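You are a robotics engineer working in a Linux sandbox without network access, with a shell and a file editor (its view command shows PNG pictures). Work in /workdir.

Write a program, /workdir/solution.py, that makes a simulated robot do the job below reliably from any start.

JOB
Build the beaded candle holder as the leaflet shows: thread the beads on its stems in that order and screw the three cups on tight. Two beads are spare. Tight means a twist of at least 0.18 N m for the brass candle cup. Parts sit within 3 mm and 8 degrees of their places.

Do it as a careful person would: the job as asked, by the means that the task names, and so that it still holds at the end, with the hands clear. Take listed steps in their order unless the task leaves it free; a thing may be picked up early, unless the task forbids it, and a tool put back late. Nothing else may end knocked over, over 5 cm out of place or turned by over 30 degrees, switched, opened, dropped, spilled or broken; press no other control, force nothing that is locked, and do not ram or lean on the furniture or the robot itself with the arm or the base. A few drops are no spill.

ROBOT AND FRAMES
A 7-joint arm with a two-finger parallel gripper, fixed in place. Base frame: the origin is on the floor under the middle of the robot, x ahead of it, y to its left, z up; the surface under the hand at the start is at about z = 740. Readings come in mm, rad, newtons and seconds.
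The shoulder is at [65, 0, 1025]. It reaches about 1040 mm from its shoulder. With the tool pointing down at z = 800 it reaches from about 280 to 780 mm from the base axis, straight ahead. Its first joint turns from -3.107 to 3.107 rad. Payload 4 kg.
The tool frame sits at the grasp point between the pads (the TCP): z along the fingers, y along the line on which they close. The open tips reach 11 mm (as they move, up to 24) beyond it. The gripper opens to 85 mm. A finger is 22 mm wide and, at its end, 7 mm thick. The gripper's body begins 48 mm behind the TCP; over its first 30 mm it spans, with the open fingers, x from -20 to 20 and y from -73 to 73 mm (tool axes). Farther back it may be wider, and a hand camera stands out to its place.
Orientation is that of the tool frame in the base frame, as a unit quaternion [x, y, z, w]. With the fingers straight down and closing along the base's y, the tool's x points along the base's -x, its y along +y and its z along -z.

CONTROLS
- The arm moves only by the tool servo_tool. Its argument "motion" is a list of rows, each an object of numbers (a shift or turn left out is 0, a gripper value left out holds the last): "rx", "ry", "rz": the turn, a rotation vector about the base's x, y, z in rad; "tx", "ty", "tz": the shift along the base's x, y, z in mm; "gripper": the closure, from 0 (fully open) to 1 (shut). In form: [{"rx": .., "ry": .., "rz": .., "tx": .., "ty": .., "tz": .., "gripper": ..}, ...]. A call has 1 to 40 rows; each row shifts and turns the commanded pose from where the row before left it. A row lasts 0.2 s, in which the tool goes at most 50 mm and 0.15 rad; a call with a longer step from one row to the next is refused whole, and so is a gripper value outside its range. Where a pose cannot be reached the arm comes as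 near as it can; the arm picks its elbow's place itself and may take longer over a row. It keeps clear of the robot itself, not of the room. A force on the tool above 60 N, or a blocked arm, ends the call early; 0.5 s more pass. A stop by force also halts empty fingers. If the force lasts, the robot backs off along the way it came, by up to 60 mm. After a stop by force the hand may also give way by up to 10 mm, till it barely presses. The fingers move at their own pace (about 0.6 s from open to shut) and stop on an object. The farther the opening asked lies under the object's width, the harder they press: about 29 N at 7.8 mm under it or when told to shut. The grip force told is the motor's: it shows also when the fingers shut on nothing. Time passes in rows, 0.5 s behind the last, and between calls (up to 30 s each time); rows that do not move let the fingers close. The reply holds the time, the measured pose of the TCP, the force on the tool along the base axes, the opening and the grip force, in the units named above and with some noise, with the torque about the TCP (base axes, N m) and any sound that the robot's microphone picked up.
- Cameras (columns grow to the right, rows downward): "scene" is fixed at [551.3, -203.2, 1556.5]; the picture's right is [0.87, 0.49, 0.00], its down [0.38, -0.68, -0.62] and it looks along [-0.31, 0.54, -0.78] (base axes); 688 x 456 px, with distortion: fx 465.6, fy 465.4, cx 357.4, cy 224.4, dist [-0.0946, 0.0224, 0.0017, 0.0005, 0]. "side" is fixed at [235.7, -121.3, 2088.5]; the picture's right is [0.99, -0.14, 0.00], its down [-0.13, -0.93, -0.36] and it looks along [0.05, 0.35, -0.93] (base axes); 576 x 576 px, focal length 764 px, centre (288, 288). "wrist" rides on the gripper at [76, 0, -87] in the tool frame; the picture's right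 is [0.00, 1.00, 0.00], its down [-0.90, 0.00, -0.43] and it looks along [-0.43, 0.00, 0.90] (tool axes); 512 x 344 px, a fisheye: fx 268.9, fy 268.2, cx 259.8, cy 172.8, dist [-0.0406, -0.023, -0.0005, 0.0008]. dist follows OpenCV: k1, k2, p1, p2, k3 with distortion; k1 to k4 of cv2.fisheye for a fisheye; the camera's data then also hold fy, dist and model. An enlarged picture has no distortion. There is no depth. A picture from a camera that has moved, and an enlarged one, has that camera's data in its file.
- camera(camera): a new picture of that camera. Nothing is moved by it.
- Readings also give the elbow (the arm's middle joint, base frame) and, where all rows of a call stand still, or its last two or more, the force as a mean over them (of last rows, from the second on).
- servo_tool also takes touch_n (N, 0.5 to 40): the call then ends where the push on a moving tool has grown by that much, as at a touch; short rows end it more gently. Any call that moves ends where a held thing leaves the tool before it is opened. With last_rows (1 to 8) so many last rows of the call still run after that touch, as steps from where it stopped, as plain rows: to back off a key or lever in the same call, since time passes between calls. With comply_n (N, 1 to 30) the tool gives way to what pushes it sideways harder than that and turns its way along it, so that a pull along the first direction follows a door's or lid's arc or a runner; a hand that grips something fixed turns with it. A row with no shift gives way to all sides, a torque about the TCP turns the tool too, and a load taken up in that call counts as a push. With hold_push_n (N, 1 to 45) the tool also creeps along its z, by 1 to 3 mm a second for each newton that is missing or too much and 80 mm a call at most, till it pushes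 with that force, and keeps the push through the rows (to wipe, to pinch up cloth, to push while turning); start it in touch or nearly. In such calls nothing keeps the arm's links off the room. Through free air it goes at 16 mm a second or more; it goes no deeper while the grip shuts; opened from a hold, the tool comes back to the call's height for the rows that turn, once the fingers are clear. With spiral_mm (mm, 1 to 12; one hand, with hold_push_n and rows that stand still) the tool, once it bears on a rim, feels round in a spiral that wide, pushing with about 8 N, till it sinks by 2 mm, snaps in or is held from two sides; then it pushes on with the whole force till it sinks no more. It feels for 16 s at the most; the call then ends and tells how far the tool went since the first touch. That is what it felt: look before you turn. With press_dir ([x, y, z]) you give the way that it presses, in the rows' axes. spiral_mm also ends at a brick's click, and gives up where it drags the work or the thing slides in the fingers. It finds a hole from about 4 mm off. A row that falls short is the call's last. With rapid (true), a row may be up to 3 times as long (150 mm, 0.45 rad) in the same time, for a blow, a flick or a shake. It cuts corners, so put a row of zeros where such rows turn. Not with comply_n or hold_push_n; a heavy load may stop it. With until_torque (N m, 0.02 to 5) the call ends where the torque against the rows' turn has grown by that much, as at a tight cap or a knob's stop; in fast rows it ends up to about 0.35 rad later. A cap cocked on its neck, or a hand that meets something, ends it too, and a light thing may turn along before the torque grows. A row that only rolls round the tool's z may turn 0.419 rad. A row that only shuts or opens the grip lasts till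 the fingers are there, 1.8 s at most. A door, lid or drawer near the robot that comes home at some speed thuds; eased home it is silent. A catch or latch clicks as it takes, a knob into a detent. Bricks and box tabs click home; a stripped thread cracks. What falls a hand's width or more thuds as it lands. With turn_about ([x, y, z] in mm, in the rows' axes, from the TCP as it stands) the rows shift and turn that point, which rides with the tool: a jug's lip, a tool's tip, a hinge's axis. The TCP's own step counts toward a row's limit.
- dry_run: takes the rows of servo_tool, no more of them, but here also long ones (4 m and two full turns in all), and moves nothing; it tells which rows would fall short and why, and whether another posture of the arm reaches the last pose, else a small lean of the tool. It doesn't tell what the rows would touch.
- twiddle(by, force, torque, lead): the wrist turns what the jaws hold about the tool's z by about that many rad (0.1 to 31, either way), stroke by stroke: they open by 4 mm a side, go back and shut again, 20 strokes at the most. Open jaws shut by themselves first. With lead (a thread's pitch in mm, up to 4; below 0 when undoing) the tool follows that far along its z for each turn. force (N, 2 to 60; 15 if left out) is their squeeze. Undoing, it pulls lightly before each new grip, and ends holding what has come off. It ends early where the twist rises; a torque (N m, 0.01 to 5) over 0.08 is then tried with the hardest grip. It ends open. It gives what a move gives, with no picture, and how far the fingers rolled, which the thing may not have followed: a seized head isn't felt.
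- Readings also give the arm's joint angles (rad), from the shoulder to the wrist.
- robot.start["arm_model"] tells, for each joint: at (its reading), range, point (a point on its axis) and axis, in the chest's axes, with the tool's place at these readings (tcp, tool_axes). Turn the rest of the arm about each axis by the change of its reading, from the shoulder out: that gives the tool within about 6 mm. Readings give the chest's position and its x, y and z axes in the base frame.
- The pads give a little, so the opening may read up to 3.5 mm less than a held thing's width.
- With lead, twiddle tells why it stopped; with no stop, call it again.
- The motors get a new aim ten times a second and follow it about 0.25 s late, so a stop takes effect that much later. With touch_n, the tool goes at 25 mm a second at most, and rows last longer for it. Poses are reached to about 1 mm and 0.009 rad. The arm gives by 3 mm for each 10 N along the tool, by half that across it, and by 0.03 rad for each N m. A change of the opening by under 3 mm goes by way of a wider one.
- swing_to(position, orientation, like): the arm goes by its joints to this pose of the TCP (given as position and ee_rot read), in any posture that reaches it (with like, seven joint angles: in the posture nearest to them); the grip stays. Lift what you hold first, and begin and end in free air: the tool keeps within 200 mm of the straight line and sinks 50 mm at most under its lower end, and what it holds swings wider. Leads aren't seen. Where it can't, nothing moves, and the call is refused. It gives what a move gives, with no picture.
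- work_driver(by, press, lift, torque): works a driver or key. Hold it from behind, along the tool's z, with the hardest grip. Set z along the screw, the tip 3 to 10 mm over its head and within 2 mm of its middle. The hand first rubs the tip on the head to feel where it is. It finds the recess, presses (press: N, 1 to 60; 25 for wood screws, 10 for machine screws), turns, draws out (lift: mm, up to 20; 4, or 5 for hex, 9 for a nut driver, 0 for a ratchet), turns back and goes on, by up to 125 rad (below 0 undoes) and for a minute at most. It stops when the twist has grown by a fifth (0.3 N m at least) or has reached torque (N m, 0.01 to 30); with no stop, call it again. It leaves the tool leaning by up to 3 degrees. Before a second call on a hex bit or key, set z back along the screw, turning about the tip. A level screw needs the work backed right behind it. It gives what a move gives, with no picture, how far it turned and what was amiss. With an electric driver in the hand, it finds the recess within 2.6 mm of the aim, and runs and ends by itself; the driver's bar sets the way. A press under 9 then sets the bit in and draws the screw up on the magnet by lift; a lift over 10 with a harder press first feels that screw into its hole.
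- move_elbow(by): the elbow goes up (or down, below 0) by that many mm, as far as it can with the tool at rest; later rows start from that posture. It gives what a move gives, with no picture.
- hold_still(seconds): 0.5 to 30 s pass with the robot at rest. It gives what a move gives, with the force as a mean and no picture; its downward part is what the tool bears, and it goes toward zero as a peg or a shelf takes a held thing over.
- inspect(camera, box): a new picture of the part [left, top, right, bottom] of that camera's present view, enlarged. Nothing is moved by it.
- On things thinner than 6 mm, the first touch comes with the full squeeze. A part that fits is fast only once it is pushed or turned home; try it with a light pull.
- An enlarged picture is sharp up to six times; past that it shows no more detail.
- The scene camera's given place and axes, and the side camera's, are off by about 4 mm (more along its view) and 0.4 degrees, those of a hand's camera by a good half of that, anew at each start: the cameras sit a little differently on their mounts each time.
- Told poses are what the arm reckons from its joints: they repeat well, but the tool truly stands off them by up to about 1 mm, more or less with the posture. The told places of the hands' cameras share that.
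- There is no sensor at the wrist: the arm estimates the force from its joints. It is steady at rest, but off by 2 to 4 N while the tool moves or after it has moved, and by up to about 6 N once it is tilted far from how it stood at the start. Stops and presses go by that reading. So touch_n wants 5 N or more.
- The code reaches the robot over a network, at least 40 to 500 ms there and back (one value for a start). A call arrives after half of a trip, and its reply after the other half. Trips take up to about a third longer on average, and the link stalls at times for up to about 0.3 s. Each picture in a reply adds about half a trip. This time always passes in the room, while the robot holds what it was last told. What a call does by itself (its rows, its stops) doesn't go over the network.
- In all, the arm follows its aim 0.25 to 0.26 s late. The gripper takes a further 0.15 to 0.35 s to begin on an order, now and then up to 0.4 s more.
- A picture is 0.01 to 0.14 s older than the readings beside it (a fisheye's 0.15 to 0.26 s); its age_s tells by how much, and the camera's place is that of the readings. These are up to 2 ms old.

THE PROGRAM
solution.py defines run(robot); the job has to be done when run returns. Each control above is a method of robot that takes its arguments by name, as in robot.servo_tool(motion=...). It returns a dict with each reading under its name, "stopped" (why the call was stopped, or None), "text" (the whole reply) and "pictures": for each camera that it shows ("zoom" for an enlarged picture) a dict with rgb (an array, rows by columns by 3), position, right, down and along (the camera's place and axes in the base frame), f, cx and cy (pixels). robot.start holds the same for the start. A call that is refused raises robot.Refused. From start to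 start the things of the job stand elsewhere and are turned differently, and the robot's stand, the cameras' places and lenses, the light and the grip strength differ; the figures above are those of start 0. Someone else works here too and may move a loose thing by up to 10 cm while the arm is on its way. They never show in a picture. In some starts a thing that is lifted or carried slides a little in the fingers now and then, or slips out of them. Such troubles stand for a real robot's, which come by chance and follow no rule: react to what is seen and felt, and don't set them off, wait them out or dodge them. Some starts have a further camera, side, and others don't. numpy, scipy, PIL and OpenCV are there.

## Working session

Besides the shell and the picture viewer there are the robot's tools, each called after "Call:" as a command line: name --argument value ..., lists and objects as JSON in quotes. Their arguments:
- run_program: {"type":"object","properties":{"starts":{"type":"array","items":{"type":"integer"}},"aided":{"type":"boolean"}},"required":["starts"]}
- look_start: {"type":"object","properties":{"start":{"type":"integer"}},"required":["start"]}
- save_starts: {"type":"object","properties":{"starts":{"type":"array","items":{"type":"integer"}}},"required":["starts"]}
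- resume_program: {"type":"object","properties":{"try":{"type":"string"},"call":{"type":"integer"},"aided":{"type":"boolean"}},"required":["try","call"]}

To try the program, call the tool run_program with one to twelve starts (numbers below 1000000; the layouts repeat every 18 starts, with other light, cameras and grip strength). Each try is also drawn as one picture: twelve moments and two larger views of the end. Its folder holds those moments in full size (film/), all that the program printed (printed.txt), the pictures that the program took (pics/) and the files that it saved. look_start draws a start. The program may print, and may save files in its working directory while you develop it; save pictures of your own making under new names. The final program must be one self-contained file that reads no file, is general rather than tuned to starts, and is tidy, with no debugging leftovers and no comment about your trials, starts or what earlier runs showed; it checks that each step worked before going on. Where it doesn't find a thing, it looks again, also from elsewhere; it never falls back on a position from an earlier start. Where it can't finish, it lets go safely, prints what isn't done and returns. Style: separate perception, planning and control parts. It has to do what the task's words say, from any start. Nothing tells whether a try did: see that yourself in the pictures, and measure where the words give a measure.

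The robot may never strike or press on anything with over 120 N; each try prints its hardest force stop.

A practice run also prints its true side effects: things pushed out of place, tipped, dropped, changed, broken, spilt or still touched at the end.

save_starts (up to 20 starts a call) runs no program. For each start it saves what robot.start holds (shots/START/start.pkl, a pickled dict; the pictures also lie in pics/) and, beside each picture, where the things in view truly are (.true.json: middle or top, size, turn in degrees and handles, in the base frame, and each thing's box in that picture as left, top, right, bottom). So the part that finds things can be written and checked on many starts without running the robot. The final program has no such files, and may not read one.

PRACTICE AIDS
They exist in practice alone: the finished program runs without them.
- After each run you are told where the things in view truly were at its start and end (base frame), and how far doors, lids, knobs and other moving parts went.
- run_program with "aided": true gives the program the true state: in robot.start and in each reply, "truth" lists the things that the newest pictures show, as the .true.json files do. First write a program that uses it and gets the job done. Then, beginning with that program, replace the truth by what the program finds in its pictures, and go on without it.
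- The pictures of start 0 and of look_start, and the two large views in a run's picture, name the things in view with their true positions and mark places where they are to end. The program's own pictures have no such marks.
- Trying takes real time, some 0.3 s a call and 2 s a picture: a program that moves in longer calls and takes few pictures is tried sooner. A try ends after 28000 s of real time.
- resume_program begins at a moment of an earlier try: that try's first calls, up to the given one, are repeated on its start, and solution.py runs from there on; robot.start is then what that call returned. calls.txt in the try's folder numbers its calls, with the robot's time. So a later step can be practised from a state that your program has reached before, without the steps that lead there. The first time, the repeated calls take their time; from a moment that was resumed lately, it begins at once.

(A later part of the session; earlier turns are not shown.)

Call:
run_program --starts '[0]' --aided true

```text
start 0: the program ran to its end; ended at 1 s after 9 calls; force stops 0; side effects: none; picture: runs/002_start0/film.png
truly, at the start (base frame, mm): orange bicone bead middle [281.0, 344.0, 751.0], turned 22.0 degrees; white disc bead middle [232.0, 678.0, 750.0], turned 116.0 degrees; blue round bead middle [125.0, 379.0, 751.0], turned 150.0 degrees; teal wheel bead middle [-65.0, 660.0, 748.0], turned -27.0 degrees; red barrel bead middle [287.0, 253.0, 754.0], turned -98.0 degrees; black drum bead middle [54.0, 724.0, 755.0], turned 71.0 degrees; white disc bead middle [623.0, 233.0, 745.0], turned 174.0 degrees; red barrel bead middle [138.0, 439.0, 754.0], turned 135.0 degrees; teal wheel bead middle [576.0, 138.0, 748.0], turned 131.0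 degrees; orange bicone bead middle [198.0, 396.0, 751.0], turned 176.0 degrees; blue round bead middle [179.0, 700.0, 756.0], turned -155.0 degrees; orange bicone bead middle [468.0, 473.0, 751.0], turned -136.0 degrees; white disc bead middle [386.0, 144.0, 745.0], turned -176.0 degrees; blue round bead middle [448.0, 254.0, 756.0], turned -29.0 degrees; teal wheel bead middle [470.0, 105.0, 748.0], turned -137.0 degrees; red barrel bead middle [246.0, 453.0, 754.0], turned -145.0 degrees
truly, at the end (base frame, mm): orange bicone bead middle [281.0, 344.0, 751.0], turned 22.0 degrees; white disc bead middle [232.0, 678.0, 750.0], turned 116.0 degrees; blue round bead middle [125.0, 379.0, 751.0], turned 150.0 degrees; teal wheel bead middle [-65.0, 660.0, 748.0], turned -27.0 degrees; red barrel bead middle [287.0, 253.0, 754.0], turned -98.0 degrees; black drum bead middle [54.0, 724.0, 755.0], turned 71.0 degrees; white disc bead middle [623.0, 233.0, 745.0], turned 174.0 degrees; red barrel bead middle [138.0, 439.0, 754.0], turned 135.0 degrees; teal wheel bead middle [576.0, 138.0, 748.0], turned 131.0 degrees; orange bicone bead middle [198.0, 396.0, 751.0], turned 176.0 degrees; blue round bead middle [179.0, 700.0, 756.0], turned -155.0 degrees; orange bicone bead middle [468.0, 473.0, 751.0], turned -136.0 degrees; white disc bead middle [386.0, 144.0, 745.0], turned -176.0 degrees; blue round bead middle [448.0, 254.0, 756.0], turned -29.0 degrees; teal wheel bead middle [470.0, 105.0, 748.0], turned -137.0 degrees; red barrel bead middle [246.0, 453.0, 754.0], turned -145.0 degrees
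, -9.016e-01]), 'f': 861.4, 'cx': 155.4, 'cy': -55.7, 'age_s': 0.183} (512, 512, 3)
dict_keys(['stopped', 'text', '3.20 times; it has an f, cx and cy of its own', 'truth', 'pictures'])
{'name': 'orange bicone bead', 'centre': [281.0, 344.0, 751.0], 'size': [27.0, 27.0, 23.0], 'yaw': 22.0, 'tilt': 0, 'foot_top_z': [740.0, 763.0]}
{'name': 'white disc bead', 'centre': [232.0, 678.0, 750.0], 'size': [30.0, 30.0, 10.0], 'yaw': 116.0, 'tilt': 0, 'foot_top_z': [745.0, 755.0]}
{'name': 'blue round bead', 'centre': [125.0, 379.0, 751.0], 'size': [27.0, 27.0, 23.0], 'yaw': 150.0, 'tilt': 0, 'foot_top_z': [740.0, 763.0]}
{'name': 'teal wheel bead', 'centre': [-65.0, 660.0, 748.0], 'size': [30.0, 30.0, 16.0], 'yaw': -27.0, 'tilt': 0, 'foot_top_z': [740.0, 756.0]}
{'name': 'red barrel bead', 'centre': [287.0, 253.0, 754.0], 'size': [23.0, 23.0, 28.0], 'yaw': -98.0, 'tilt': 0, 'foot_top_z': [740.0, 768.0]}
{'name': 'black drum bead', 'centre': [54.0, 724.0, 755.0], 'size': [26.0, 26.0, 20.0], 'yaw': 71.0, 'tilt': 0, 'foot_top_z': [745.0, 765.0]}
{'name': 'white disc bead', 'centre': [623.0, 233.0, 745.0], 'size': [30.0, 30.0, 10.0], 'yaw': 174.0, 'tilt': 0, 'foot_top_z': [740.0, 750.0]}
{'name': 'red barrel bead', 'centre': [138.0, 439.0, 754.0], 'size': [23.0, 23.0, 28.0], 'yaw': 135.0, 'tilt': 0, 'foot_top_z': [740.0, 768.0]}
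{'name': 'teal wheel bead', 'centre': [576.0, 138.0, 748.0], 'size': [30.0, 30.0, 16.0], 'yaw': 131.0, 'tilt': 0, 'foot_top_z': [740.0, 756.0]}
{'name': 'orange bicone bead', 'centre': [198.0, 396.0, 751.0], 'size': [27.0, 27.0, 23.0], 'yaw': 176.0, 'tilt': 0, 'foot_top_z': [740.0, 763.0]}
{'name': 'blue round bead', 'centre': [179.0, 700.0, 756.0], 'size': [27.0, 27.0, 23.0], 'yaw': -155.0, 'tilt': 0, 'foot_top_z': [745.0, 768.0]}
{'name': 'orange bicone bead', 'centre': [468.0, 473.0, 751.0], 'size': [27.0, 27.0, 23.0], 'yaw': -136.0, 'tilt': 0, 'foot_top_z': [740.0, 763.0]}
{'name': 'white disc bead', 'centre': [386.0, 144.0, 745.0], 'size': [30.0, 30.0, 10.0], 'yaw': -176.0, 'tilt': 0, 'foot_top_z': [740.0, 750.0]}
{'name': 'blue round bead', 'centre': [448.0, 254.0, 756.0], 'size': [27.0, 27.0, 23.0], 'yaw': -29.0, 'tilt': 0, 'foot_top_z': [745.0, 768.0]}
{'name': 'teal wheel bead', 'centre': [470.0, 105.0, 748.0], 'size': [30.0, 30.0, 16.0], 'yaw': -137.0, 'tilt': 0, 'foot_top_z': [740.0, 756.0]}
{'name': 'red barrel bead', 'centre': [246.0, 453.0, 754.0], 'size': [23.0, 23.0, 28.0], 'yaw': -145.0, 'tilt': 0, 'foot_top_z': [740.0, 768.0]}
```

```bash
cd /workdir; ls -R runs/002_start0; cat runs/002_start0/calls.txt; head -30 runs/002_start0/printed.txt | tail -14 | cut -c1-400
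```

```text
runs/002_start0:
calls.txt
film
film.png
pics
printed.txt
solution.py

runs/002_start0/film:
00_0s.png
01_0s.png
02_0s.png
03_0s.png
04_0s.png
05_0s.png
06_1s.png
07_1s.png
08_1s.png
09_1s.png
10_1s.png
11_1s.png

runs/002_start0/pics:
000_scene.json
000_scene.png
000_side.json
000_side.png
000_wrist.json
000_wrist.png
001_zoom.json
001_zoom.png
002_zoom.json
002_zoom.png
003_zoom.json
003_zoom.png
004_zoom.json
004_zoom.png
005_zoom.json
005_zoom.png
006_zoom.json
006_zoom.png
007_zoom.json
007_zoom.png
008_zoom.json
008_zoom.png
009_zoom.json
009_zoom.png
1 0.1 s inspect
2 0.1 s inspect
3 0.2 s inspect
4 0.3 s inspect
5 0.3 s inspect
6 0.4 s inspect
7 0.5 s inspect
8 0.6 s inspect
9 0.7 s inspect
2.40 times; it has an f, cx and cy of its own
{'position': array([ 235.7, -121.3, 2088.5]), 'right': array([ 0.9907, -0.136 ,  0.    ]), 'down': array([-0.127 , -0.9257, -0.3564]), 'along': array([ 0.0485,  0.3531, -0.9343]), 'f': 1834.7, 'cx': 139.2, 'cy': 691.2, 'age_s': 0.095} (576, 576, 3)
{'position': array([ -41.3,  459. , 1129. ]), 'right': array([ 0.001,  1.   , -0.   ]), 'down': array([ 9.016e-01, -9.000e-04,  4.326e-01]), 'along': array([ 4.326e-01, -4.000e-04, -9.016e-01]), 'f': 861.4, 'cx': 155.4, 'cy': -55.7, 'age_s': 0.183} (512, 512, 3)
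dict_keys(['stopped', 'text', '3.20 times; it has an f, cx and cy of its own', 'truth', 'pictures'])
{'name': 'orange bicone bead', 'centre': [281.0, 344.0, 751.0], 'size': [27.0, 27.0, 23.0], 'yaw': 22.0, 'tilt': 0, 'foot_top_z': [740.0, 763.0]}
{'name': 'white disc bead', 'centre': [232.0, 678.0, 750.0], 'size': [30.0, 30.0, 10.0], 'yaw': 116.0, 'tilt': 0, 'foot_top_z': [745.0, 755.0]}
{'name': 'blue round bead', 'centre': [125.0, 379.0, 751.0], 'size': [27.0, 27.0, 23.0], 'yaw': 150.0, 'tilt': 0, 'foot_top_z': [740.0, 763.0]}
{'name': 'teal wheel bead', 'centre': [-65.0, 660.0, 748.0], 'size': [30.0, 30.0, 16.0], 'yaw': -27.0, 'tilt': 0, 'foot_top_z': [740.0, 756.0]}
{'name': 'red barrel bead', 'centre': [287.0, 253.0, 754.0], 'size': [23.0, 23.0, 28.0], 'yaw': -98.0, 'tilt': 0, 'foot_top_z': [740.0, 768.0]}
{'name': 'black drum bead', 'centre': [54.0, 724.0, 755.0], 'size': [26.0, 26.0, 20.0], 'yaw': 71.0, 'tilt': 0, 'foot_top_z': [745.0, 765.0]}
{'name': 'white disc bead', 'centre': [623.0, 233.0, 745.0], 'size': [30.0, 30.0, 10.0], 'yaw': 174.0, 'tilt': 0, 'foot_top_z': [740.0, 750.0]}
{'name': 'red barrel bead', 'centre': [138.0, 439.0, 754.0], 'size': [23.0, 23.0, 28.0], 'yaw': 135.0, 'tilt': 0, 'foot_top_z': [740.0, 768.0]}
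{'name': 'teal wheel bead', 'centre': [576.0, 138.0, 748.0], 'size': [30.0, 30.0, 16.0], 'yaw': 131.0, 'tilt': 0, 'foot_top_z': [740.0, 756.0]}
{'name': 'orange bicone bead', 'centre': [198.0, 396.0, 751.0], 'size': [27.0, 27.0, 23.0], 'yaw': 176.0, 'tilt': 0, 'foot_top_z': [740.0, 763.0]}
```

View /workdir/runs/002_start0/film.png

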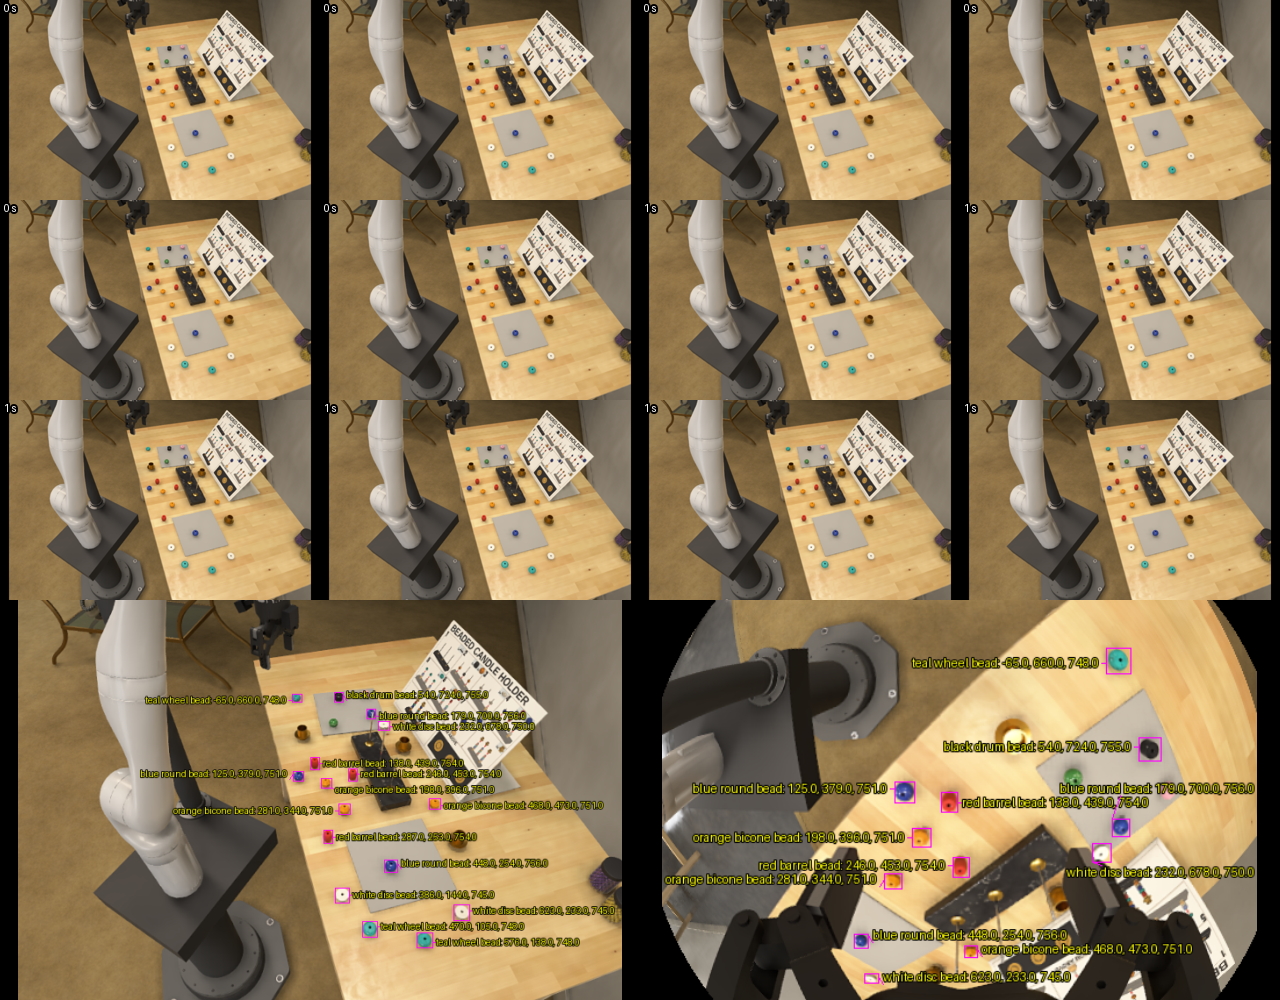

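```bash
cd /workdir; cat > mont.py <<'E'
import sys,cv2,numpy as np
def mont(files,out,n=3,sz=None):
    ims=[cv2.imread(f) if isinstance(f,str) else f for f in files]
    if sz: ims=[cv2.resize(i,(sz,int(sz*i.shape[0]/i.shape[1])),interpolation=cv2.INTER_AREA if sz<i.shape[1] else cv2.INTER_CUBIC) for i in ims]
    h=max(i.shape[0] for i in ims);w=max(i.shape[1] for i in ims)
    o=np.zeros((h*((len(ims)+n-1)//n),w*n,3),np.uint8)
    for k,i in enumerate(ims):
        o[k//n*h:k//n*h+i.shape[0],k%n*w:k%n*w+i.shape[1]]=i
    cv2.imwrite(out,o)
if __name__=='__main__':
    mont(sys.argv[4:],sys.argv[1],int(sys.argv[2]),int(sys.argv[3]) or None)
E
python3 mont.py v/a.png 3 0 runs/002_start0/pics/00[1-9]_zoom.png
```

```text
(no output)
```

View /workdir/v/a.png

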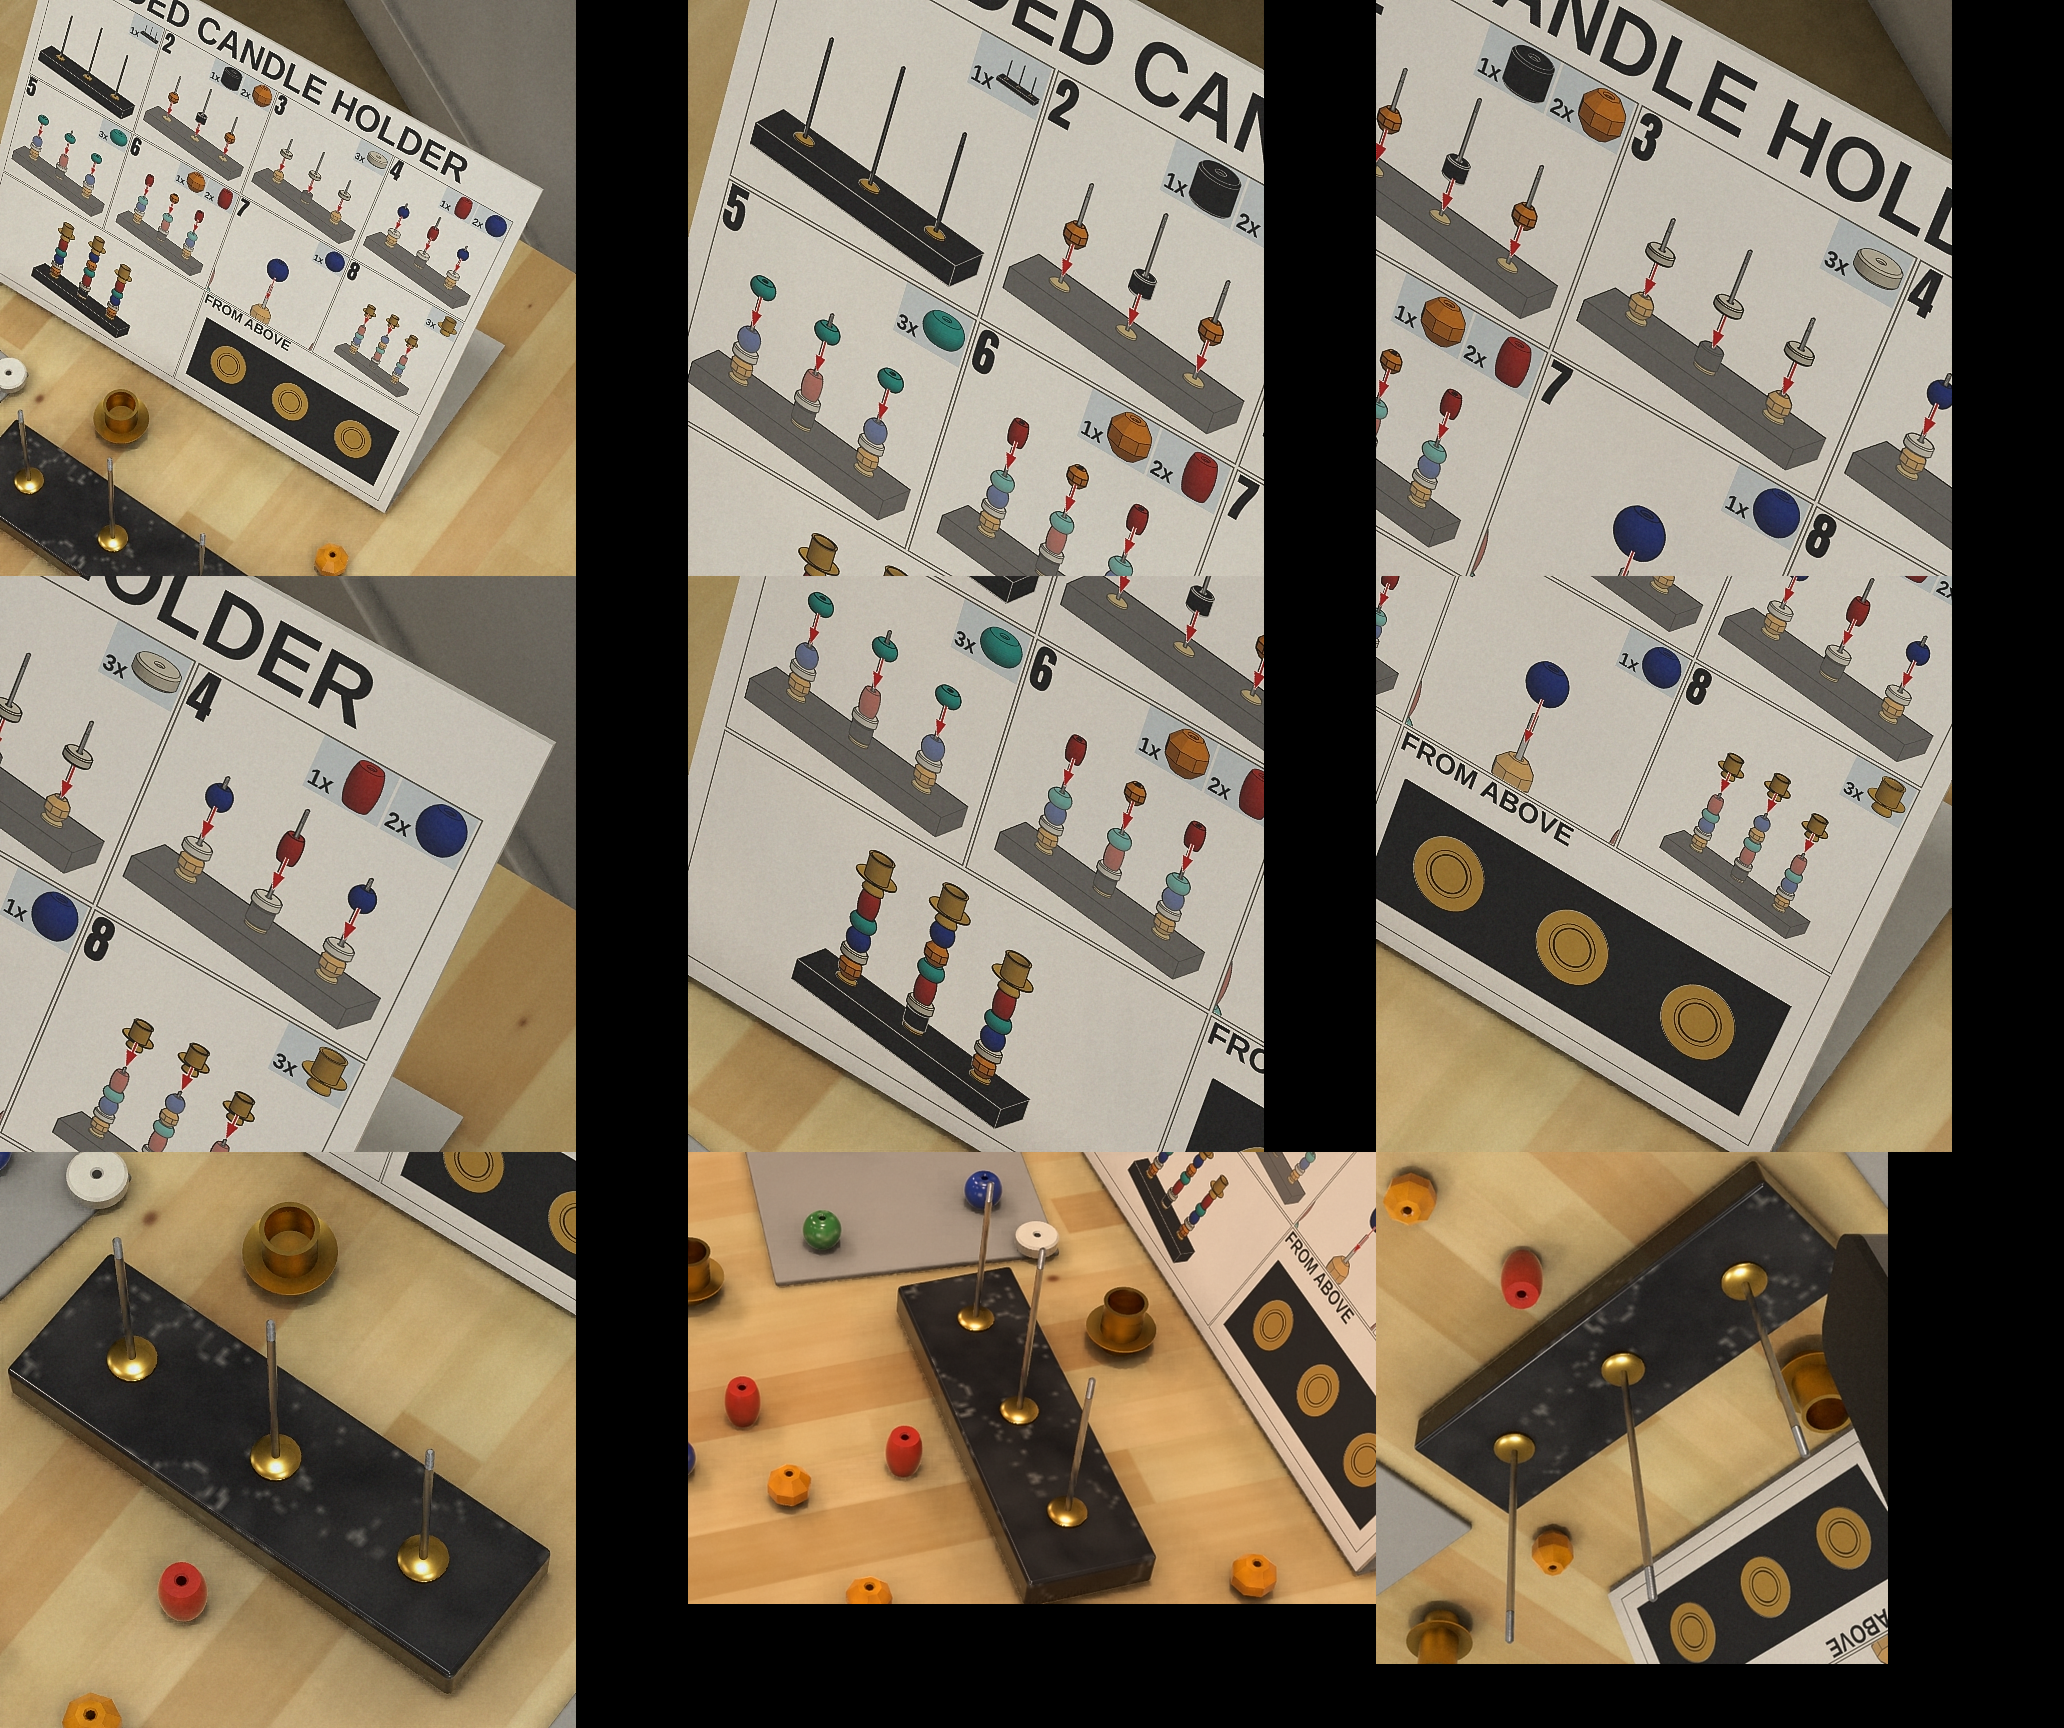

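```bash
cd /workdir; cat > solution.py <<'E'
import numpy as np, cv2
def proj(c,P):
    d=np.asarray(P,float)-c['position']; x,y,z=d@c['right'],d@c['down'],d@c['along']
    return np.array([c['cx']+c['f']*x/z,c['cy']+c['f']*y/z])
def run(robot):
    s=robot.start
    c=s['pictures']['scene']
    im=c['rgb'].astype(float)
    g=im.min(2); sat=(im.max(2)-g)/(im.max(2)+1)
    dark=(im.max(2)<0.55*cv2.dilate(cv2.GaussianBlur(g,(0,0),1),np.ones((7,7)))).astype(np.float32)*(cv2.dilate(g,np.ones((7,7)))>140)
    d=cv2.GaussianBlur(dark,(0,0),30)
    y,x=np.unravel_index(d.argmax(),d.shape)
    y+=15
    robot.inspect(camera='scene',box=[int(max(0,x-130)),int(max(0,y-110)),int(min(688,x+130)),int(min(456,y+110))])
    p=proj(c,np.array(s['position'])+[0,0,70])
    robot.inspect(camera='scene',box=[int(p[0]-100),int(max(0,p[1]-75)),int(p[0]+100),int(max(0,p[1]-75)+150)])
E
```

```text
(no output)
```

Call:
run_program --starts '[1,3,4,8,11,13,16,17,6]'

```text
start 1: the program ran to its end; ended at 1 s after 2 calls; force stops 0; side effects: none; picture: runs/003_start1/film.png
truly, at the start (base frame, mm): orange bicone bead middle [581.0, 437.0, 751.0], turned 37.0 degrees; white disc bead middle [278.0, 640.0, 745.0], turned 53.0 degrees; blue round bead middle [140.0, 601.0, 756.0], turned 101.0 degrees; teal wheel bead middle [311.0, 598.0, 748.0], turned 147.0 degrees; red barrel bead middle [688.0, 273.0, 754.0], turned -98.0 degrees; black drum bead middle [-20.0, 700.0, 750.0], turned 137.0 degrees; white disc bead middle [414.0, 509.0, 745.0], turned -37.0 degrees; red barrel bead middle [94.0, 459.0, 754.0], turned -171.0 degrees; teal wheel bead middle [364.0, 263.0, 748.0], turned 164.0 degrees; orange bicone bead middle [320.0, 305.0, 751.0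], turned 132.0 degrees; blue round bead middle [37.0, 483.0, 751.0], turned 165.0 degrees; orange bicone bead middle [560.0, 184.0, 756.0], turned 4.0 degrees; white disc bead middle [674.0, 360.0, 745.0], turned -108.0 degrees; blue round bead middle [204.0, 319.0, 751.0], turned 138.0 degrees; teal wheel bead middle [396.0, 129.0, 748.0], turned 64.0 degrees; red barrel bead middle [686.0, 144.0, 754.0], turned 87.0 degrees
truly, at the end (base frame, mm): orange bicone bead middle [581.0, 437.0, 751.0], turned 37.0 degrees; white disc bead middle [278.0, 640.0, 745.0], turned 53.0 degrees; blue round bead middle [140.0, 601.0, 756.0], turned 101.0 degrees; teal wheel bead middle [311.0, 598.0, 748.0], turned 147.0 degrees; red barrel bead middle [688.0, 273.0, 754.0], turned -98.0 degrees; black drum bead middle [-20.0, 700.0, 750.0], turned 137.0 degrees; white disc bead middle [414.0, 509.0, 745.0], turned -37.0 degrees; red barrel bead middle [94.0, 459.0, 754.0], turned -171.0 degrees; teal wheel bead middle [364.0, 263.0, 748.0], turned 164.0 degrees; orange bicone bead middle [320.0, 305.0, 751.0], turned 132.0 degrees; blue round bead middle [37.0, 483.0, 751.0], turned 165.0 degrees; orange bicone bead middle [560.0, 184.0, 756.0], turned 4.0 degrees; white disc bead middle [674.0, 360.0, 745.0], turned -108.0 degrees; blue round bead middle [204.0, 319.0, 751.0], turned 138.0 degrees; teal wheel bead middle [396.0, 129.0, 748.0], turned 64.0 degrees; red barrel bead middle [686.0, 144.0, 754.0], turned 87.0 degrees

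start 3: the program ran to its end; ended at 1 s after 2 calls; force stops 0; side effects: none; picture: runs/003_start3/film.png
truly, at the start (base frame, mm): orange bicone bead middle [480.0, 211.0, 751.0], turned 18.0 degrees; white disc bead middle [682.0, 388.0, 745.0], turned -64.0 degrees; blue round bead middle [378.0, 663.0, 751.0], turned 83.0 degrees; teal wheel bead middle [425.0, 436.0, 748.0], turned 171.0 degrees; red barrel bead middle [656.0, 266.0, 754.0], turned -45.0 degrees; black drum bead middle [361.0, 375.0, 750.0], turned 69.0 degrees; white disc bead middle [368.0, 101.0, 745.0], turned -43.0 degrees; red barrel bead middle [494.0, 499.0, 754.0], turned 121.0 degrees; teal wheel bead middle [747.0, -16.0, 748.0], turned 135.0 degrees; orange bicone bead middle [388.0, 268.0, 751.0], turned -3.0 degrees; blue round bead middle [662.0, 689.0, 751.0], turned 26.0 degrees; orange bicone bead middle [648.0, 213.0, 751.0], turned -74.0 degrees; white disc bead middle [523.0, -22.0, 750.0], turned 76.0 degrees; blue round bead middle [661.0, 68.0, 751.0], turned 132.0 degrees; teal wheel bead middle [524.0, 155.0, 753.0], turned -24.0 degrees; red barrel bead middle [477.0, 99.0, 759.0], turned -76.0 degrees
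truly, at the end (base frame, mm): orange bicone bead middle [480.0, 211.0, 751.0], turned 18.0 degrees; white disc bead middle [682.0, 388.0, 745.0], turned -64.0 degrees; blue round bead middle [378.0, 663.0, 751.0], turned 83.0 degrees; teal wheel bead middle [425.0, 436.0, 748.0], turned 171.0 degrees; red barrel bead middle [656.0, 266.0, 754.0], turned -45.0 degrees; black drum bead middle [361.0, 375.0, 750.0], turned 69.0 degrees; white disc bead middle [368.0, 101.0, 745.0], turned -43.0 degrees; red barrel bead middle [494.0, 499.0, 754.0], turned 121.0 degrees; teal wheel bead middle [747.0, -16.0, 748.0], turned 135.0 degrees; orange bicone bead middle [388.0, 268.0, 751.0], turned -3.0 degrees; blue round bead middle [662.0, 689.0, 751.0], turned 26.0 degrees; orange bicone bead middle [648.0, 213.0, 751.0], turned -74.0 degrees; white disc bead middle [523.0, -22.0, 750.0], turned 76.0 degrees; blue round bead middle [661.0, 68.0, 751.0], turned 132.0 degrees; teal wheel bead middle [524.0, 155.0, 753.0], turned -24.0 degrees; red barrel bead middle [477.0, 99.0, 759.0], turned -76.0 degrees

start 4: the program ran to its end; ended at 1 s after 2 calls; force stops 0; side effects: none; picture: runs/003_start4/film.png
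truly, at the start (base frame, mm): orange bicone bead middle [502.0, 585.0, 751.0], turned 84.0 degrees; white disc bead middle [177.0, 796.0, 750.0], turned -116.0 degrees; blue round bead middle [57.0, 696.0, 751.0], turned -7.0 degrees; teal wheel bead middle [227.0, 654.0, 751.0], turned -32.0 degrees; red barrel bead middle [378.0, 344.0, 754.0], turned 104.0 degrees; black drum bead middle [104.0, 663.0, 750.0], turned -45.0 degrees; white disc bead middle [418.0, 390.0, 745.0], turned -17.0 degrees; red barrel bead middle [173.0, 711.0, 759.0], turned 122.0 degrees; teal wheel bead middle [761.0, 228.0, 748.0], turned -171.0 degrees; orange bicone bead middle [565.0, 501.0, 751.0], turned 150.0 degrees; blue round bead middle [454.0, 613.0, 751.0], turned 154.0 degrees; orange bicone bead middle [631.0, 449.0, 751.0], turned 52.0 degrees; white disc bead middle [649.0, 380.0, 745.0], turned -47.0 degrees; blue round bead middle [564.0, 225.0, 756.0], turned -104.0 degrees; teal wheel bead middle [719.0, 146.0, 748.0], turned -56.0 degrees; red barrel bead middle [769.0, 306.0, 754.0], turned 142.0 degrees
truly, at the end (base frame, mm): orange bicone bead middle [502.0, 585.0, 751.0], turned 84.0 degrees; white disc bead middle [177.0, 796.0, 750.0], turned -116.0 degrees; blue round bead middle [57.0, 696.0, 751.0], turned -7.0 degrees; teal wheel bead middle [227.0, 654.0, 751.0], turned -32.0 degrees; red barrel bead middle [378.0, 344.0, 754.0], turned 104.0 degrees; black drum bead middle [104.0, 663.0, 750.0], turned -45.0 degrees; white disc bead middle [418.0, 390.0, 745.0], turned -17.0 degrees; red barrel bead middle [173.0, 711.0, 759.0], turned 122.0 degrees; teal wheel bead middle [761.0, 228.0, 748.0], turned -171.0 degrees; orange bicone bead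 middle [565.0, 501.0, 751.0], turned 150.0 degrees; blue round bead middle [454.0, 613.0, 751.0], turned 154.0 degrees; orange bicone bead middle [631.0, 449.0, 751.0], turned 52.0 degrees; white disc bead middle [649.0, 380.0, 745.0], turned -47.0 degrees; blue round bead middle [564.0, 225.0, 756.0], turned -104.0 degrees; teal wheel bead middle [719.0, 146.0, 748.0], turned -56.0 degrees; red barrel bead middle [769.0, 306.0, 754.0], turned 142.0 degrees

start 8: the program ran to its end; ended at 0 s after 2 calls; force stops 0; side effects: none; picture: runs/003_start8/film.png
truly, at the start (base frame, mm): orange bicone bead middle [472.0, 281.0, 756.0], turned 162.0 degrees; white disc bead middle [312.0, 394.0, 745.0], turned -15.0 degrees; blue round bead middle [227.0, 509.0, 751.0], turned 2.0 degrees; teal wheel bead middle [-33.0, 763.0, 748.0], turned 83.0 degrees; red barrel bead middle [410.0, 203.0, 754.0], turned 178.0 degrees; black drum bead middle [273.0, 759.0, 750.0], turned -36.0 degrees; white disc bead middle [725.0, 420.0, 745.0], turned 151.0 degrees; red barrel bead middle [257.0, 458.0, 754.0], turned 16.0 degrees; teal wheel bead middle [390.0, 340.0, 748.0], turned 115.0 degrees; orange bicone bead middle [224.0, 791.0, 751.0], turned -113.0 degrees; blue round bead middle [142.0, 474.0, 751.0], turned 38.0 degrees; orange bicone bead middle [503.0, 211.0, 756.0], turned 23.0 degrees; white disc bead middle [690.0, 182.0, 745.0], turned -128.0 degrees; blue round bead middle [281.0, 311.0, 751.0], turned 42.0 degrees; teal wheel bead middle [585.0, 457.0, 748.0], turned -37.0 degrees; red barrel bead middle [627.0, 254.0, 759.0], turned -62.0 degrees
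truly, at the end (base frame, mm): orange bicone bead middle [472.0, 281.0, 756.0], turned 162.0 degrees; white disc bead middle [312.0, 394.0, 745.0], turned -15.0 degrees; blue round bead middle [227.0, 509.0, 751.0], turned 2.0 degrees; teal wheel bead middle [-33.0, 763.0, 748.0], turned 83.0 degrees; red barrel bead middle [410.0, 203.0, 754.0], turned 178.0 degrees; black drum bead middle [273.0, 759.0, 750.0], turned -36.0 degrees; white disc bead middle [725.0, 420.0, 745.0], turned 151.0 degrees; red barrel bead middle [257.0, 458.0, 754.0], turned 16.0 degrees; teal wheel bead middle [390.0, 340.0, 748.0], turned 115.0 degrees; orange bicone bead middle [224.0, 791.0, 751.0], turned -113.0 degrees; blue round bead middle [142.0, 474.0, 751.0], turned 38.0 degrees; orange bicone bead middle [503.0, 211.0, 756.0], turned 23.0 degrees; white disc bead middle [690.0, 182.0, 745.0], turned -128.0 degrees; blue round bead middle [281.0, 311.0, 751.0], turned 42.0 degrees; teal wheel bead middle [585.0, 457.0, 748.0], turned -37.0 degrees; red barrel bead middle [627.0, 254.0, 759.0], turned -62.0 degrees

start 11: the program ran to its end; ended at 1 s after 2 calls; force stops 0; side effects: none; picture: runs/003_start11/film.png
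truly, at the start (base frame, mm): orange bicone bead middle [279.0, 238.0, 751.0], turned 163.0 degrees; white disc bead middle [212.0, 450.0, 745.0], turned 152.0 degrees; blue round bead middle [-27.0, 522.0, 751.0], turned -151.0 degrees; teal wheel bead middle [150.0, 409.0, 748.0], turned 90.0 degrees; red barrel bead middle [714.0, 161.0, 754.0], turned 54.0 degrees; black drum bead middle [235.0, 578.0, 755.0], turned -53.0 degrees; white disc bead middle [600.0, 367.0, 745.0], turned -72.0 degrees; red barrel bead middle [275.0, 652.0, 754.0], turned 152.0 degrees; teal wheel bead middle [521.0, 28.0, 748.0], turned -141.0 degrees; orange bicone bead middle [278.0, 835.0, 751.0], turned -171.0 degrees; blue round bead middle [336.0, 345.0, 751.0], turned 73.0 degrees; orange bicone bead middle [405.0, 298.0, 751.0], turned -113.0 degrees; white disc bead middle [354.0, 179.0, 745.0], turned 17.0 degrees; blue round bead middle [516.0, 295.0, 756.0], turned 177.0 degrees; teal wheel bead middle [329.0, 267.0, 748.0], turned -91.0 degrees; red barrel bead middle [566.0, 342.0, 751.0], turned 144.0 degrees
truly, at the end (base frame, mm): orange bicone bead middle [279.0, 238.0, 751.0], turned 163.0 degrees; white disc bead middle [212.0, 450.0, 745.0], turned 152.0 degrees; blue round bead middle [-27.0, 522.0, 751.0], turned -151.0 degrees; teal wheel bead middle [150.0, 409.0, 748.0], turned 90.0 degrees; red barrel bead middle [714.0, 161.0, 754.0], turned 54.0 degrees; black drum bead middle [235.0, 578.0, 755.0], turned -53.0 degrees; white disc bead middle [600.0, 367.0, 745.0], turned -72.0 degrees; red barrel bead middle [275.0, 652.0, 754.0], turned 152.0 degrees; teal wheel bead middle [521.0, 28.0, 748.0], turned -141.0 degrees; orange bicone bead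 middle [278.0, 835.0, 751.0], turned -171.0 degrees; blue round bead middle [336.0, 345.0, 751.0], turned 73.0 degrees; orange bicone bead middle [405.0, 298.0, 751.0], turned -113.0 degrees; white disc bead middle [354.0, 179.0, 745.0], turned 17.0 degrees; blue round bead middle [516.0, 295.0, 756.0], turned 177.0 degrees; teal wheel bead middle [329.0, 267.0, 748.0], turned -91.0 degrees; red barrel bead middle [566.0, 342.0, 751.0], turned 144.0 degrees

start 13: the program ran to its end; ended at 0 s after 2 calls; force stops 0; side effects: none; picture: runs/003_start13/film.png
truly, at the start (base frame, mm): orange bicone bead middle [631.0, 386.0, 751.0], turned -2.0 degrees; white disc bead middle [422.0, 570.0, 745.0], turned -76.0 degrees; blue round bead middle [235.0, 326.0, 751.0], turned 31.0 degrees; teal wheel bead middle [71.0, 795.0, 748.0], turned 23.0 degrees; red barrel bead middle [304.0, 296.0, 754.0], turned 143.0 degrees; black drum bead middle [160.0, 464.0, 750.0], turned -72.0 degrees; white disc bead middle [695.0, 264.0, 750.0], turned 89.0 degrees; red barrel bead middle [10.0, 569.0, 754.0], turned 60.0 degrees; teal wheel bead middle [576.0, 60.0, 748.0], turned -139.0 degrees; orange bicone bead middle [383.0, 645.0, 751.0], turned -121.0 degrees; blue round bead middle [346.0, 688.0, 751.0], turned -85.0 degrees; orange bicone bead middle [474.0, 516.0, 751.0], turned 125.0 degrees; white disc bead middle [588.0, 233.0, 750.0], turned -29.0 degrees; blue round bead middle [407.0, 273.0, 751.0], turned 31.0 degrees; teal wheel bead middle [550.0, 439.0, 748.0], turned 55.0 degrees; red barrel bead middle [713.0, 347.0, 754.0], turned 27.0 degrees
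truly, at the end (base frame, mm): orange bicone bead middle [631.0, 386.0, 751.0], turned -2.0 degrees; white disc bead middle [422.0, 570.0, 745.0], turned -76.0 degrees; blue round bead middle [235.0, 326.0, 751.0], turned 31.0 degrees; teal wheel bead middle [71.0, 795.0, 748.0], turned 23.0 degrees; red barrel bead middle [304.0, 296.0, 754.0], turned 143.0 degrees; black drum bead middle [160.0, 464.0, 750.0], turned -72.0 degrees; white disc bead middle [695.0, 264.0, 750.0], turned 89.0 degrees; red barrel bead middle [10.0, 569.0, 754.0], turned 60.0 degrees; teal wheel bead middle [576.0, 60.0, 748.0], turned -139.0 degrees; orange bicone bead middle [383.0, 645.0, 751.0], turned -121.0 degrees; blue round bead middle [346.0, 688.0, 751.0], turned -85.0 degrees; orange bicone bead middle [474.0, 516.0, 751.0], turned 125.0 degrees; white disc bead middle [588.0, 233.0, 750.0], turned -29.0 degrees; blue round bead middle [407.0, 273.0, 751.0], turned 31.0 degrees; teal wheel bead middle [550.0, 439.0, 748.0], turned 55.0 degrees; red barrel bead middle [713.0, 347.0, 754.0], turned 27.0 degrees

start 16: the program crashed; ended at 0 s after 2 calls; force stops 0; side effects: none; picture: runs/003_start16/film.png
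truly, at the start (base frame, mm): orange bicone bead middle [236.0, 279.0, 751.0], turned -116.0 degrees; white disc bead middle [64.0, 533.0, 750.0], turned 169.0 degrees; blue round bead middle [3.0, 706.0, 751.0], turned -72.0 degrees; teal wheel bead middle [210.0, 598.0, 753.0], turned -73.0 degrees; red barrel bead middle [549.0, 173.0, 759.0], turned -127.0 degrees; black drum bead middle [163.0, 365.0, 750.0], turned 150.0 degrees; white disc bead middle [357.0, 288.0, 745.0], turned 93.0 degrees; red barrel bead middle [-4.0, 518.0, 754.0], turned 134.0 degrees; teal wheel bead middle [380.0, 133.0, 748.0], turned 51.0 degrees; orange bicone bead middle [368.0, 637.0, 751.0], turned 38.0 degrees; blue round bead middle [76.0, 466.0, 751.0], turned -104.0 degrees; orange bicone bead middle [606.0, 92.0, 751.0], turned -136.0 degrees; white disc bead middle [479.0, 165.0, 750.0], turned 11.0 degrees; blue round bead middle [299.0, 244.0, 751.0], turned -153.0 degrees; teal wheel bead middle [633.0, 48.0, 748.0], turned -142.0 degrees; red barrel bead middle [667.0, 111.0, 754.0], turned 28.0 degrees
truly, at the end (base frame, mm): orange bicone bead middle [236.0, 279.0, 751.0], turned -116.0 degrees; white disc bead middle [64.0, 533.0, 750.0], turned 169.0 degrees; blue round bead middle [3.0, 706.0, 751.0], turned -72.0 degrees; teal wheel bead middle [210.0, 598.0, 753.0], turned -73.0 degrees; red barrel bead middle [549.0, 173.0, 759.0], turned -127.0 degrees; black drum bead middle [163.0, 365.0, 750.0], turned 150.0 degrees; white disc bead middle [357.0, 288.0, 745.0], turned 93.0 degrees; red barrel bead middle [-4.0, 518.0, 754.0], turned 134.0 degrees; teal wheel bead middle [380.0, 133.0, 748.0], turned 51.0 degrees; orange bicone bead middle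 [368.0, 637.0, 751.0], turned 38.0 degrees; blue round bead middle [76.0, 466.0, 751.0], turned -104.0 degrees; orange bicone bead middle [606.0, 92.0, 751.0], turned -136.0 degrees; white disc bead middle [479.0, 165.0, 750.0], turned 11.0 degrees; blue round bead middle [299.0, 244.0, 751.0], turned -153.0 degrees; teal wheel bead middle [633.0, 48.0, 748.0], turned -142.0 degrees; red barrel bead middle [667.0, 111.0, 754.0], turned 28.0 degrees
Traceback (most recent call last):
  File "solution.py", line 16, in run
    robot.inspect(camera='scene',box=[int(p[0]-100),int(max(0,p[1]-75)),int(p[0]+100),int(max(0,p[1]-75)+150)])
    ~~~~~~~~~~~~~^^^^^^^^^^^^^^^^^^^^^^^^^^^^^^^^^^^^^^^^^^^^^^^^^^^^^^^^^^^^^^^^^^^^^^^^^^^^^^^^^^^^^^^^^^^^^^
Refused: 738 is not a number from 0 to 688

start 17: the program ran to its end; ended at 0 s after 2 calls; force stops 0; side effects: none; picture: runs/003_start17/film.png
truly, at the start (base frame, mm): orange bicone bead middle [491.0, 113.0, 756.0], turned 99.0 degrees; white disc bead middle [-41.0, 774.0, 745.0], turned -63.0 degrees; blue round bead middle [416.0, 505.0, 751.0], turned -24.0 degrees; teal wheel bead middle [-101.0, 675.0, 748.0], turned 116.0 degrees; red barrel bead middle [350.0, 357.0, 754.0], turned -47.0 degrees; black drum bead middle [33.0, 684.0, 755.0], turned -9.0 degrees; white disc bead middle [464.0, 260.0, 750.0], turned -20.0 degrees; red barrel bead middle [-47.0, 573.0, 754.0], turned -99.0 degrees; teal wheel bead middle [375.0, 139.0, 748.0], turned -19.0 degrees; orange bicone bead middle [4.0, 745.0, 751.0], turned -35.0 degrees; blue round bead middle [177.0, 798.0, 751.0], turned 77.0 degrees; orange bicone bead middle [576.0, 328.0, 751.0], turned 133.0 degrees; white disc bead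 middle [679.0, 147.0, 745.0], turned -160.0 degrees; blue round bead middle [333.0, 191.0, 751.0], turned 88.0 degrees; teal wheel bead middle [477.0, 479.0, 748.0], turned -29.0 degrees; red barrel bead middle [258.0, 336.0, 754.0], turned -84.0 degrees
truly, at the end (base frame, mm): orange bicone bead middle [491.0, 113.0, 756.0], turned 99.0 degrees; white disc bead middle [-41.0, 774.0, 745.0], turned -63.0 degrees; blue round bead middle [416.0, 505.0, 751.0], turned -24.0 degrees; teal wheel bead middle [-101.0, 675.0, 748.0], turned 116.0 degrees; red barrel bead middle [350.0, 357.0, 754.0], turned -47.0 degrees; black drum bead middle [33.0, 684.0, 755.0], turned -9.0 degrees; white disc bead middle [464.0, 260.0, 750.0], turned -20.0 degrees; red barrel bead middle [-47.0, 573.0, 754.0], turned -99.0 degrees; teal wheel bead middle [375.0, 139.0, 748.0], turned -19.0 degrees; orange bicone bead middle [4.0, 745.0, 751.0], turned -35.0 degrees; blue round bead middle [177.0, 798.0, 751.0], turned 77.0 degrees; orange bicone bead middle [576.0, 328.0, 751.0], turned 133.0 degrees; white disc bead middle [679.0, 147.0, 745.0], turned -160.0 degrees; blue round bead middle [333.0, 191.0, 751.0], turned 88.0 degrees; teal wheel bead middle [477.0, 479.0, 748.0], turned -29.0 degrees; red barrel bead middle [258.0, 336.0, 754.0], turned -84.0 degrees

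start 6: the program ran to its end; ended at 1 s after 2 calls; force stops 0; side effects: none; picture: runs/003_start6/film.png
truly, at the start (base frame, mm): orange bicone bead middle [671.0, 149.0, 751.0], turned -18.0 degrees; white disc bead middle [471.0, 222.0, 745.0], turned -120.0 degrees; blue round bead middle [479.0, 149.0, 751.0], turned 79.0 degrees; teal wheel bead middle [380.0, 282.0, 748.0], turned 16.0 degrees; red barrel bead middle [365.0, 58.0, 754.0], turned 56.0 degrees; black drum bead middle [476.0, 617.0, 750.0], turned 148.0 degrees; white disc bead middle [416.0, -128.0, 749.0], turned -15.0 degrees; red barrel bead middle [415.0, 603.0, 754.0], turned 46.0 degrees; teal wheel bead middle [472.0, -107.0, 753.0], turned 79.0 degrees; orange bicone bead middle [584.0, 426.0, 756.0], turned -109.0 degrees; blue round bead middle [675.0, 599.0, 751.0], turned -102.0 degrees; orange bicone bead middle [371.0, -230.0, 751.0], turned 55.0 degrees; white disc bead middle [652.0, 42.0, 745.0], turned -35.0 degrees; blue round bead middle [425.0, 40.0, 751.0], turned 40.0 degrees; teal wheel bead middle [719.0, -143.0, 748.0], turned 101.0 degrees; red barrel bead middle [548.0, -273.0, 754.0], turned -91.0 degrees
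truly, at the end (base frame, mm): orange bicone bead middle [671.0, 149.0, 751.0], turned -18.0 degrees; white disc bead middle [471.0, 222.0, 745.0], turned -120.0 degrees; blue round bead middle [479.0, 149.0, 751.0], turned 79.0 degrees; teal wheel bead middle [380.0, 282.0, 748.0], turned 16.0 degrees; red barrel bead middle [365.0, 58.0, 754.0], turned 56.0 degrees; black drum bead middle [476.0, 617.0, 750.0], turned 148.0 degrees; white disc bead middle [416.0, -128.0, 749.0], turned -15.0 degrees; red barrel bead middle [415.0, 603.0, 754.0], turned 46.0 degrees; teal wheel bead middle [472.0, -107.0, 753.0], turned 79.0 degrees; orange bicone bead middle [584.0, 426.0, 756.0], turned -109.0 degrees; blue round bead middle [675.0, 599.0, 751.0], turned -102.0 degrees; orange bicone bead middle [371.0, -230.0, 751.0], turned 55.0 degrees; white disc bead middle [652.0, 42.0, 745.0], turned -35.0 degrees; blue round bead middle [425.0, 40.0, 751.0], turned 40.0 degrees; teal wheel bead middle [719.0, -143.0, 748.0], turned 101.0 degrees; red barrel bead middle [548.0, -273.0, 754.0], turned -91.0 degrees
```

```bash
cd /workdir; python3 mont.py v/a.png 3 0 runs/003_start*/pics/001_zoom.png;  python3 mont.py v/b.png 4 500 runs/003_start*/pics/002_zoom.png
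```

```text
(no output)
```

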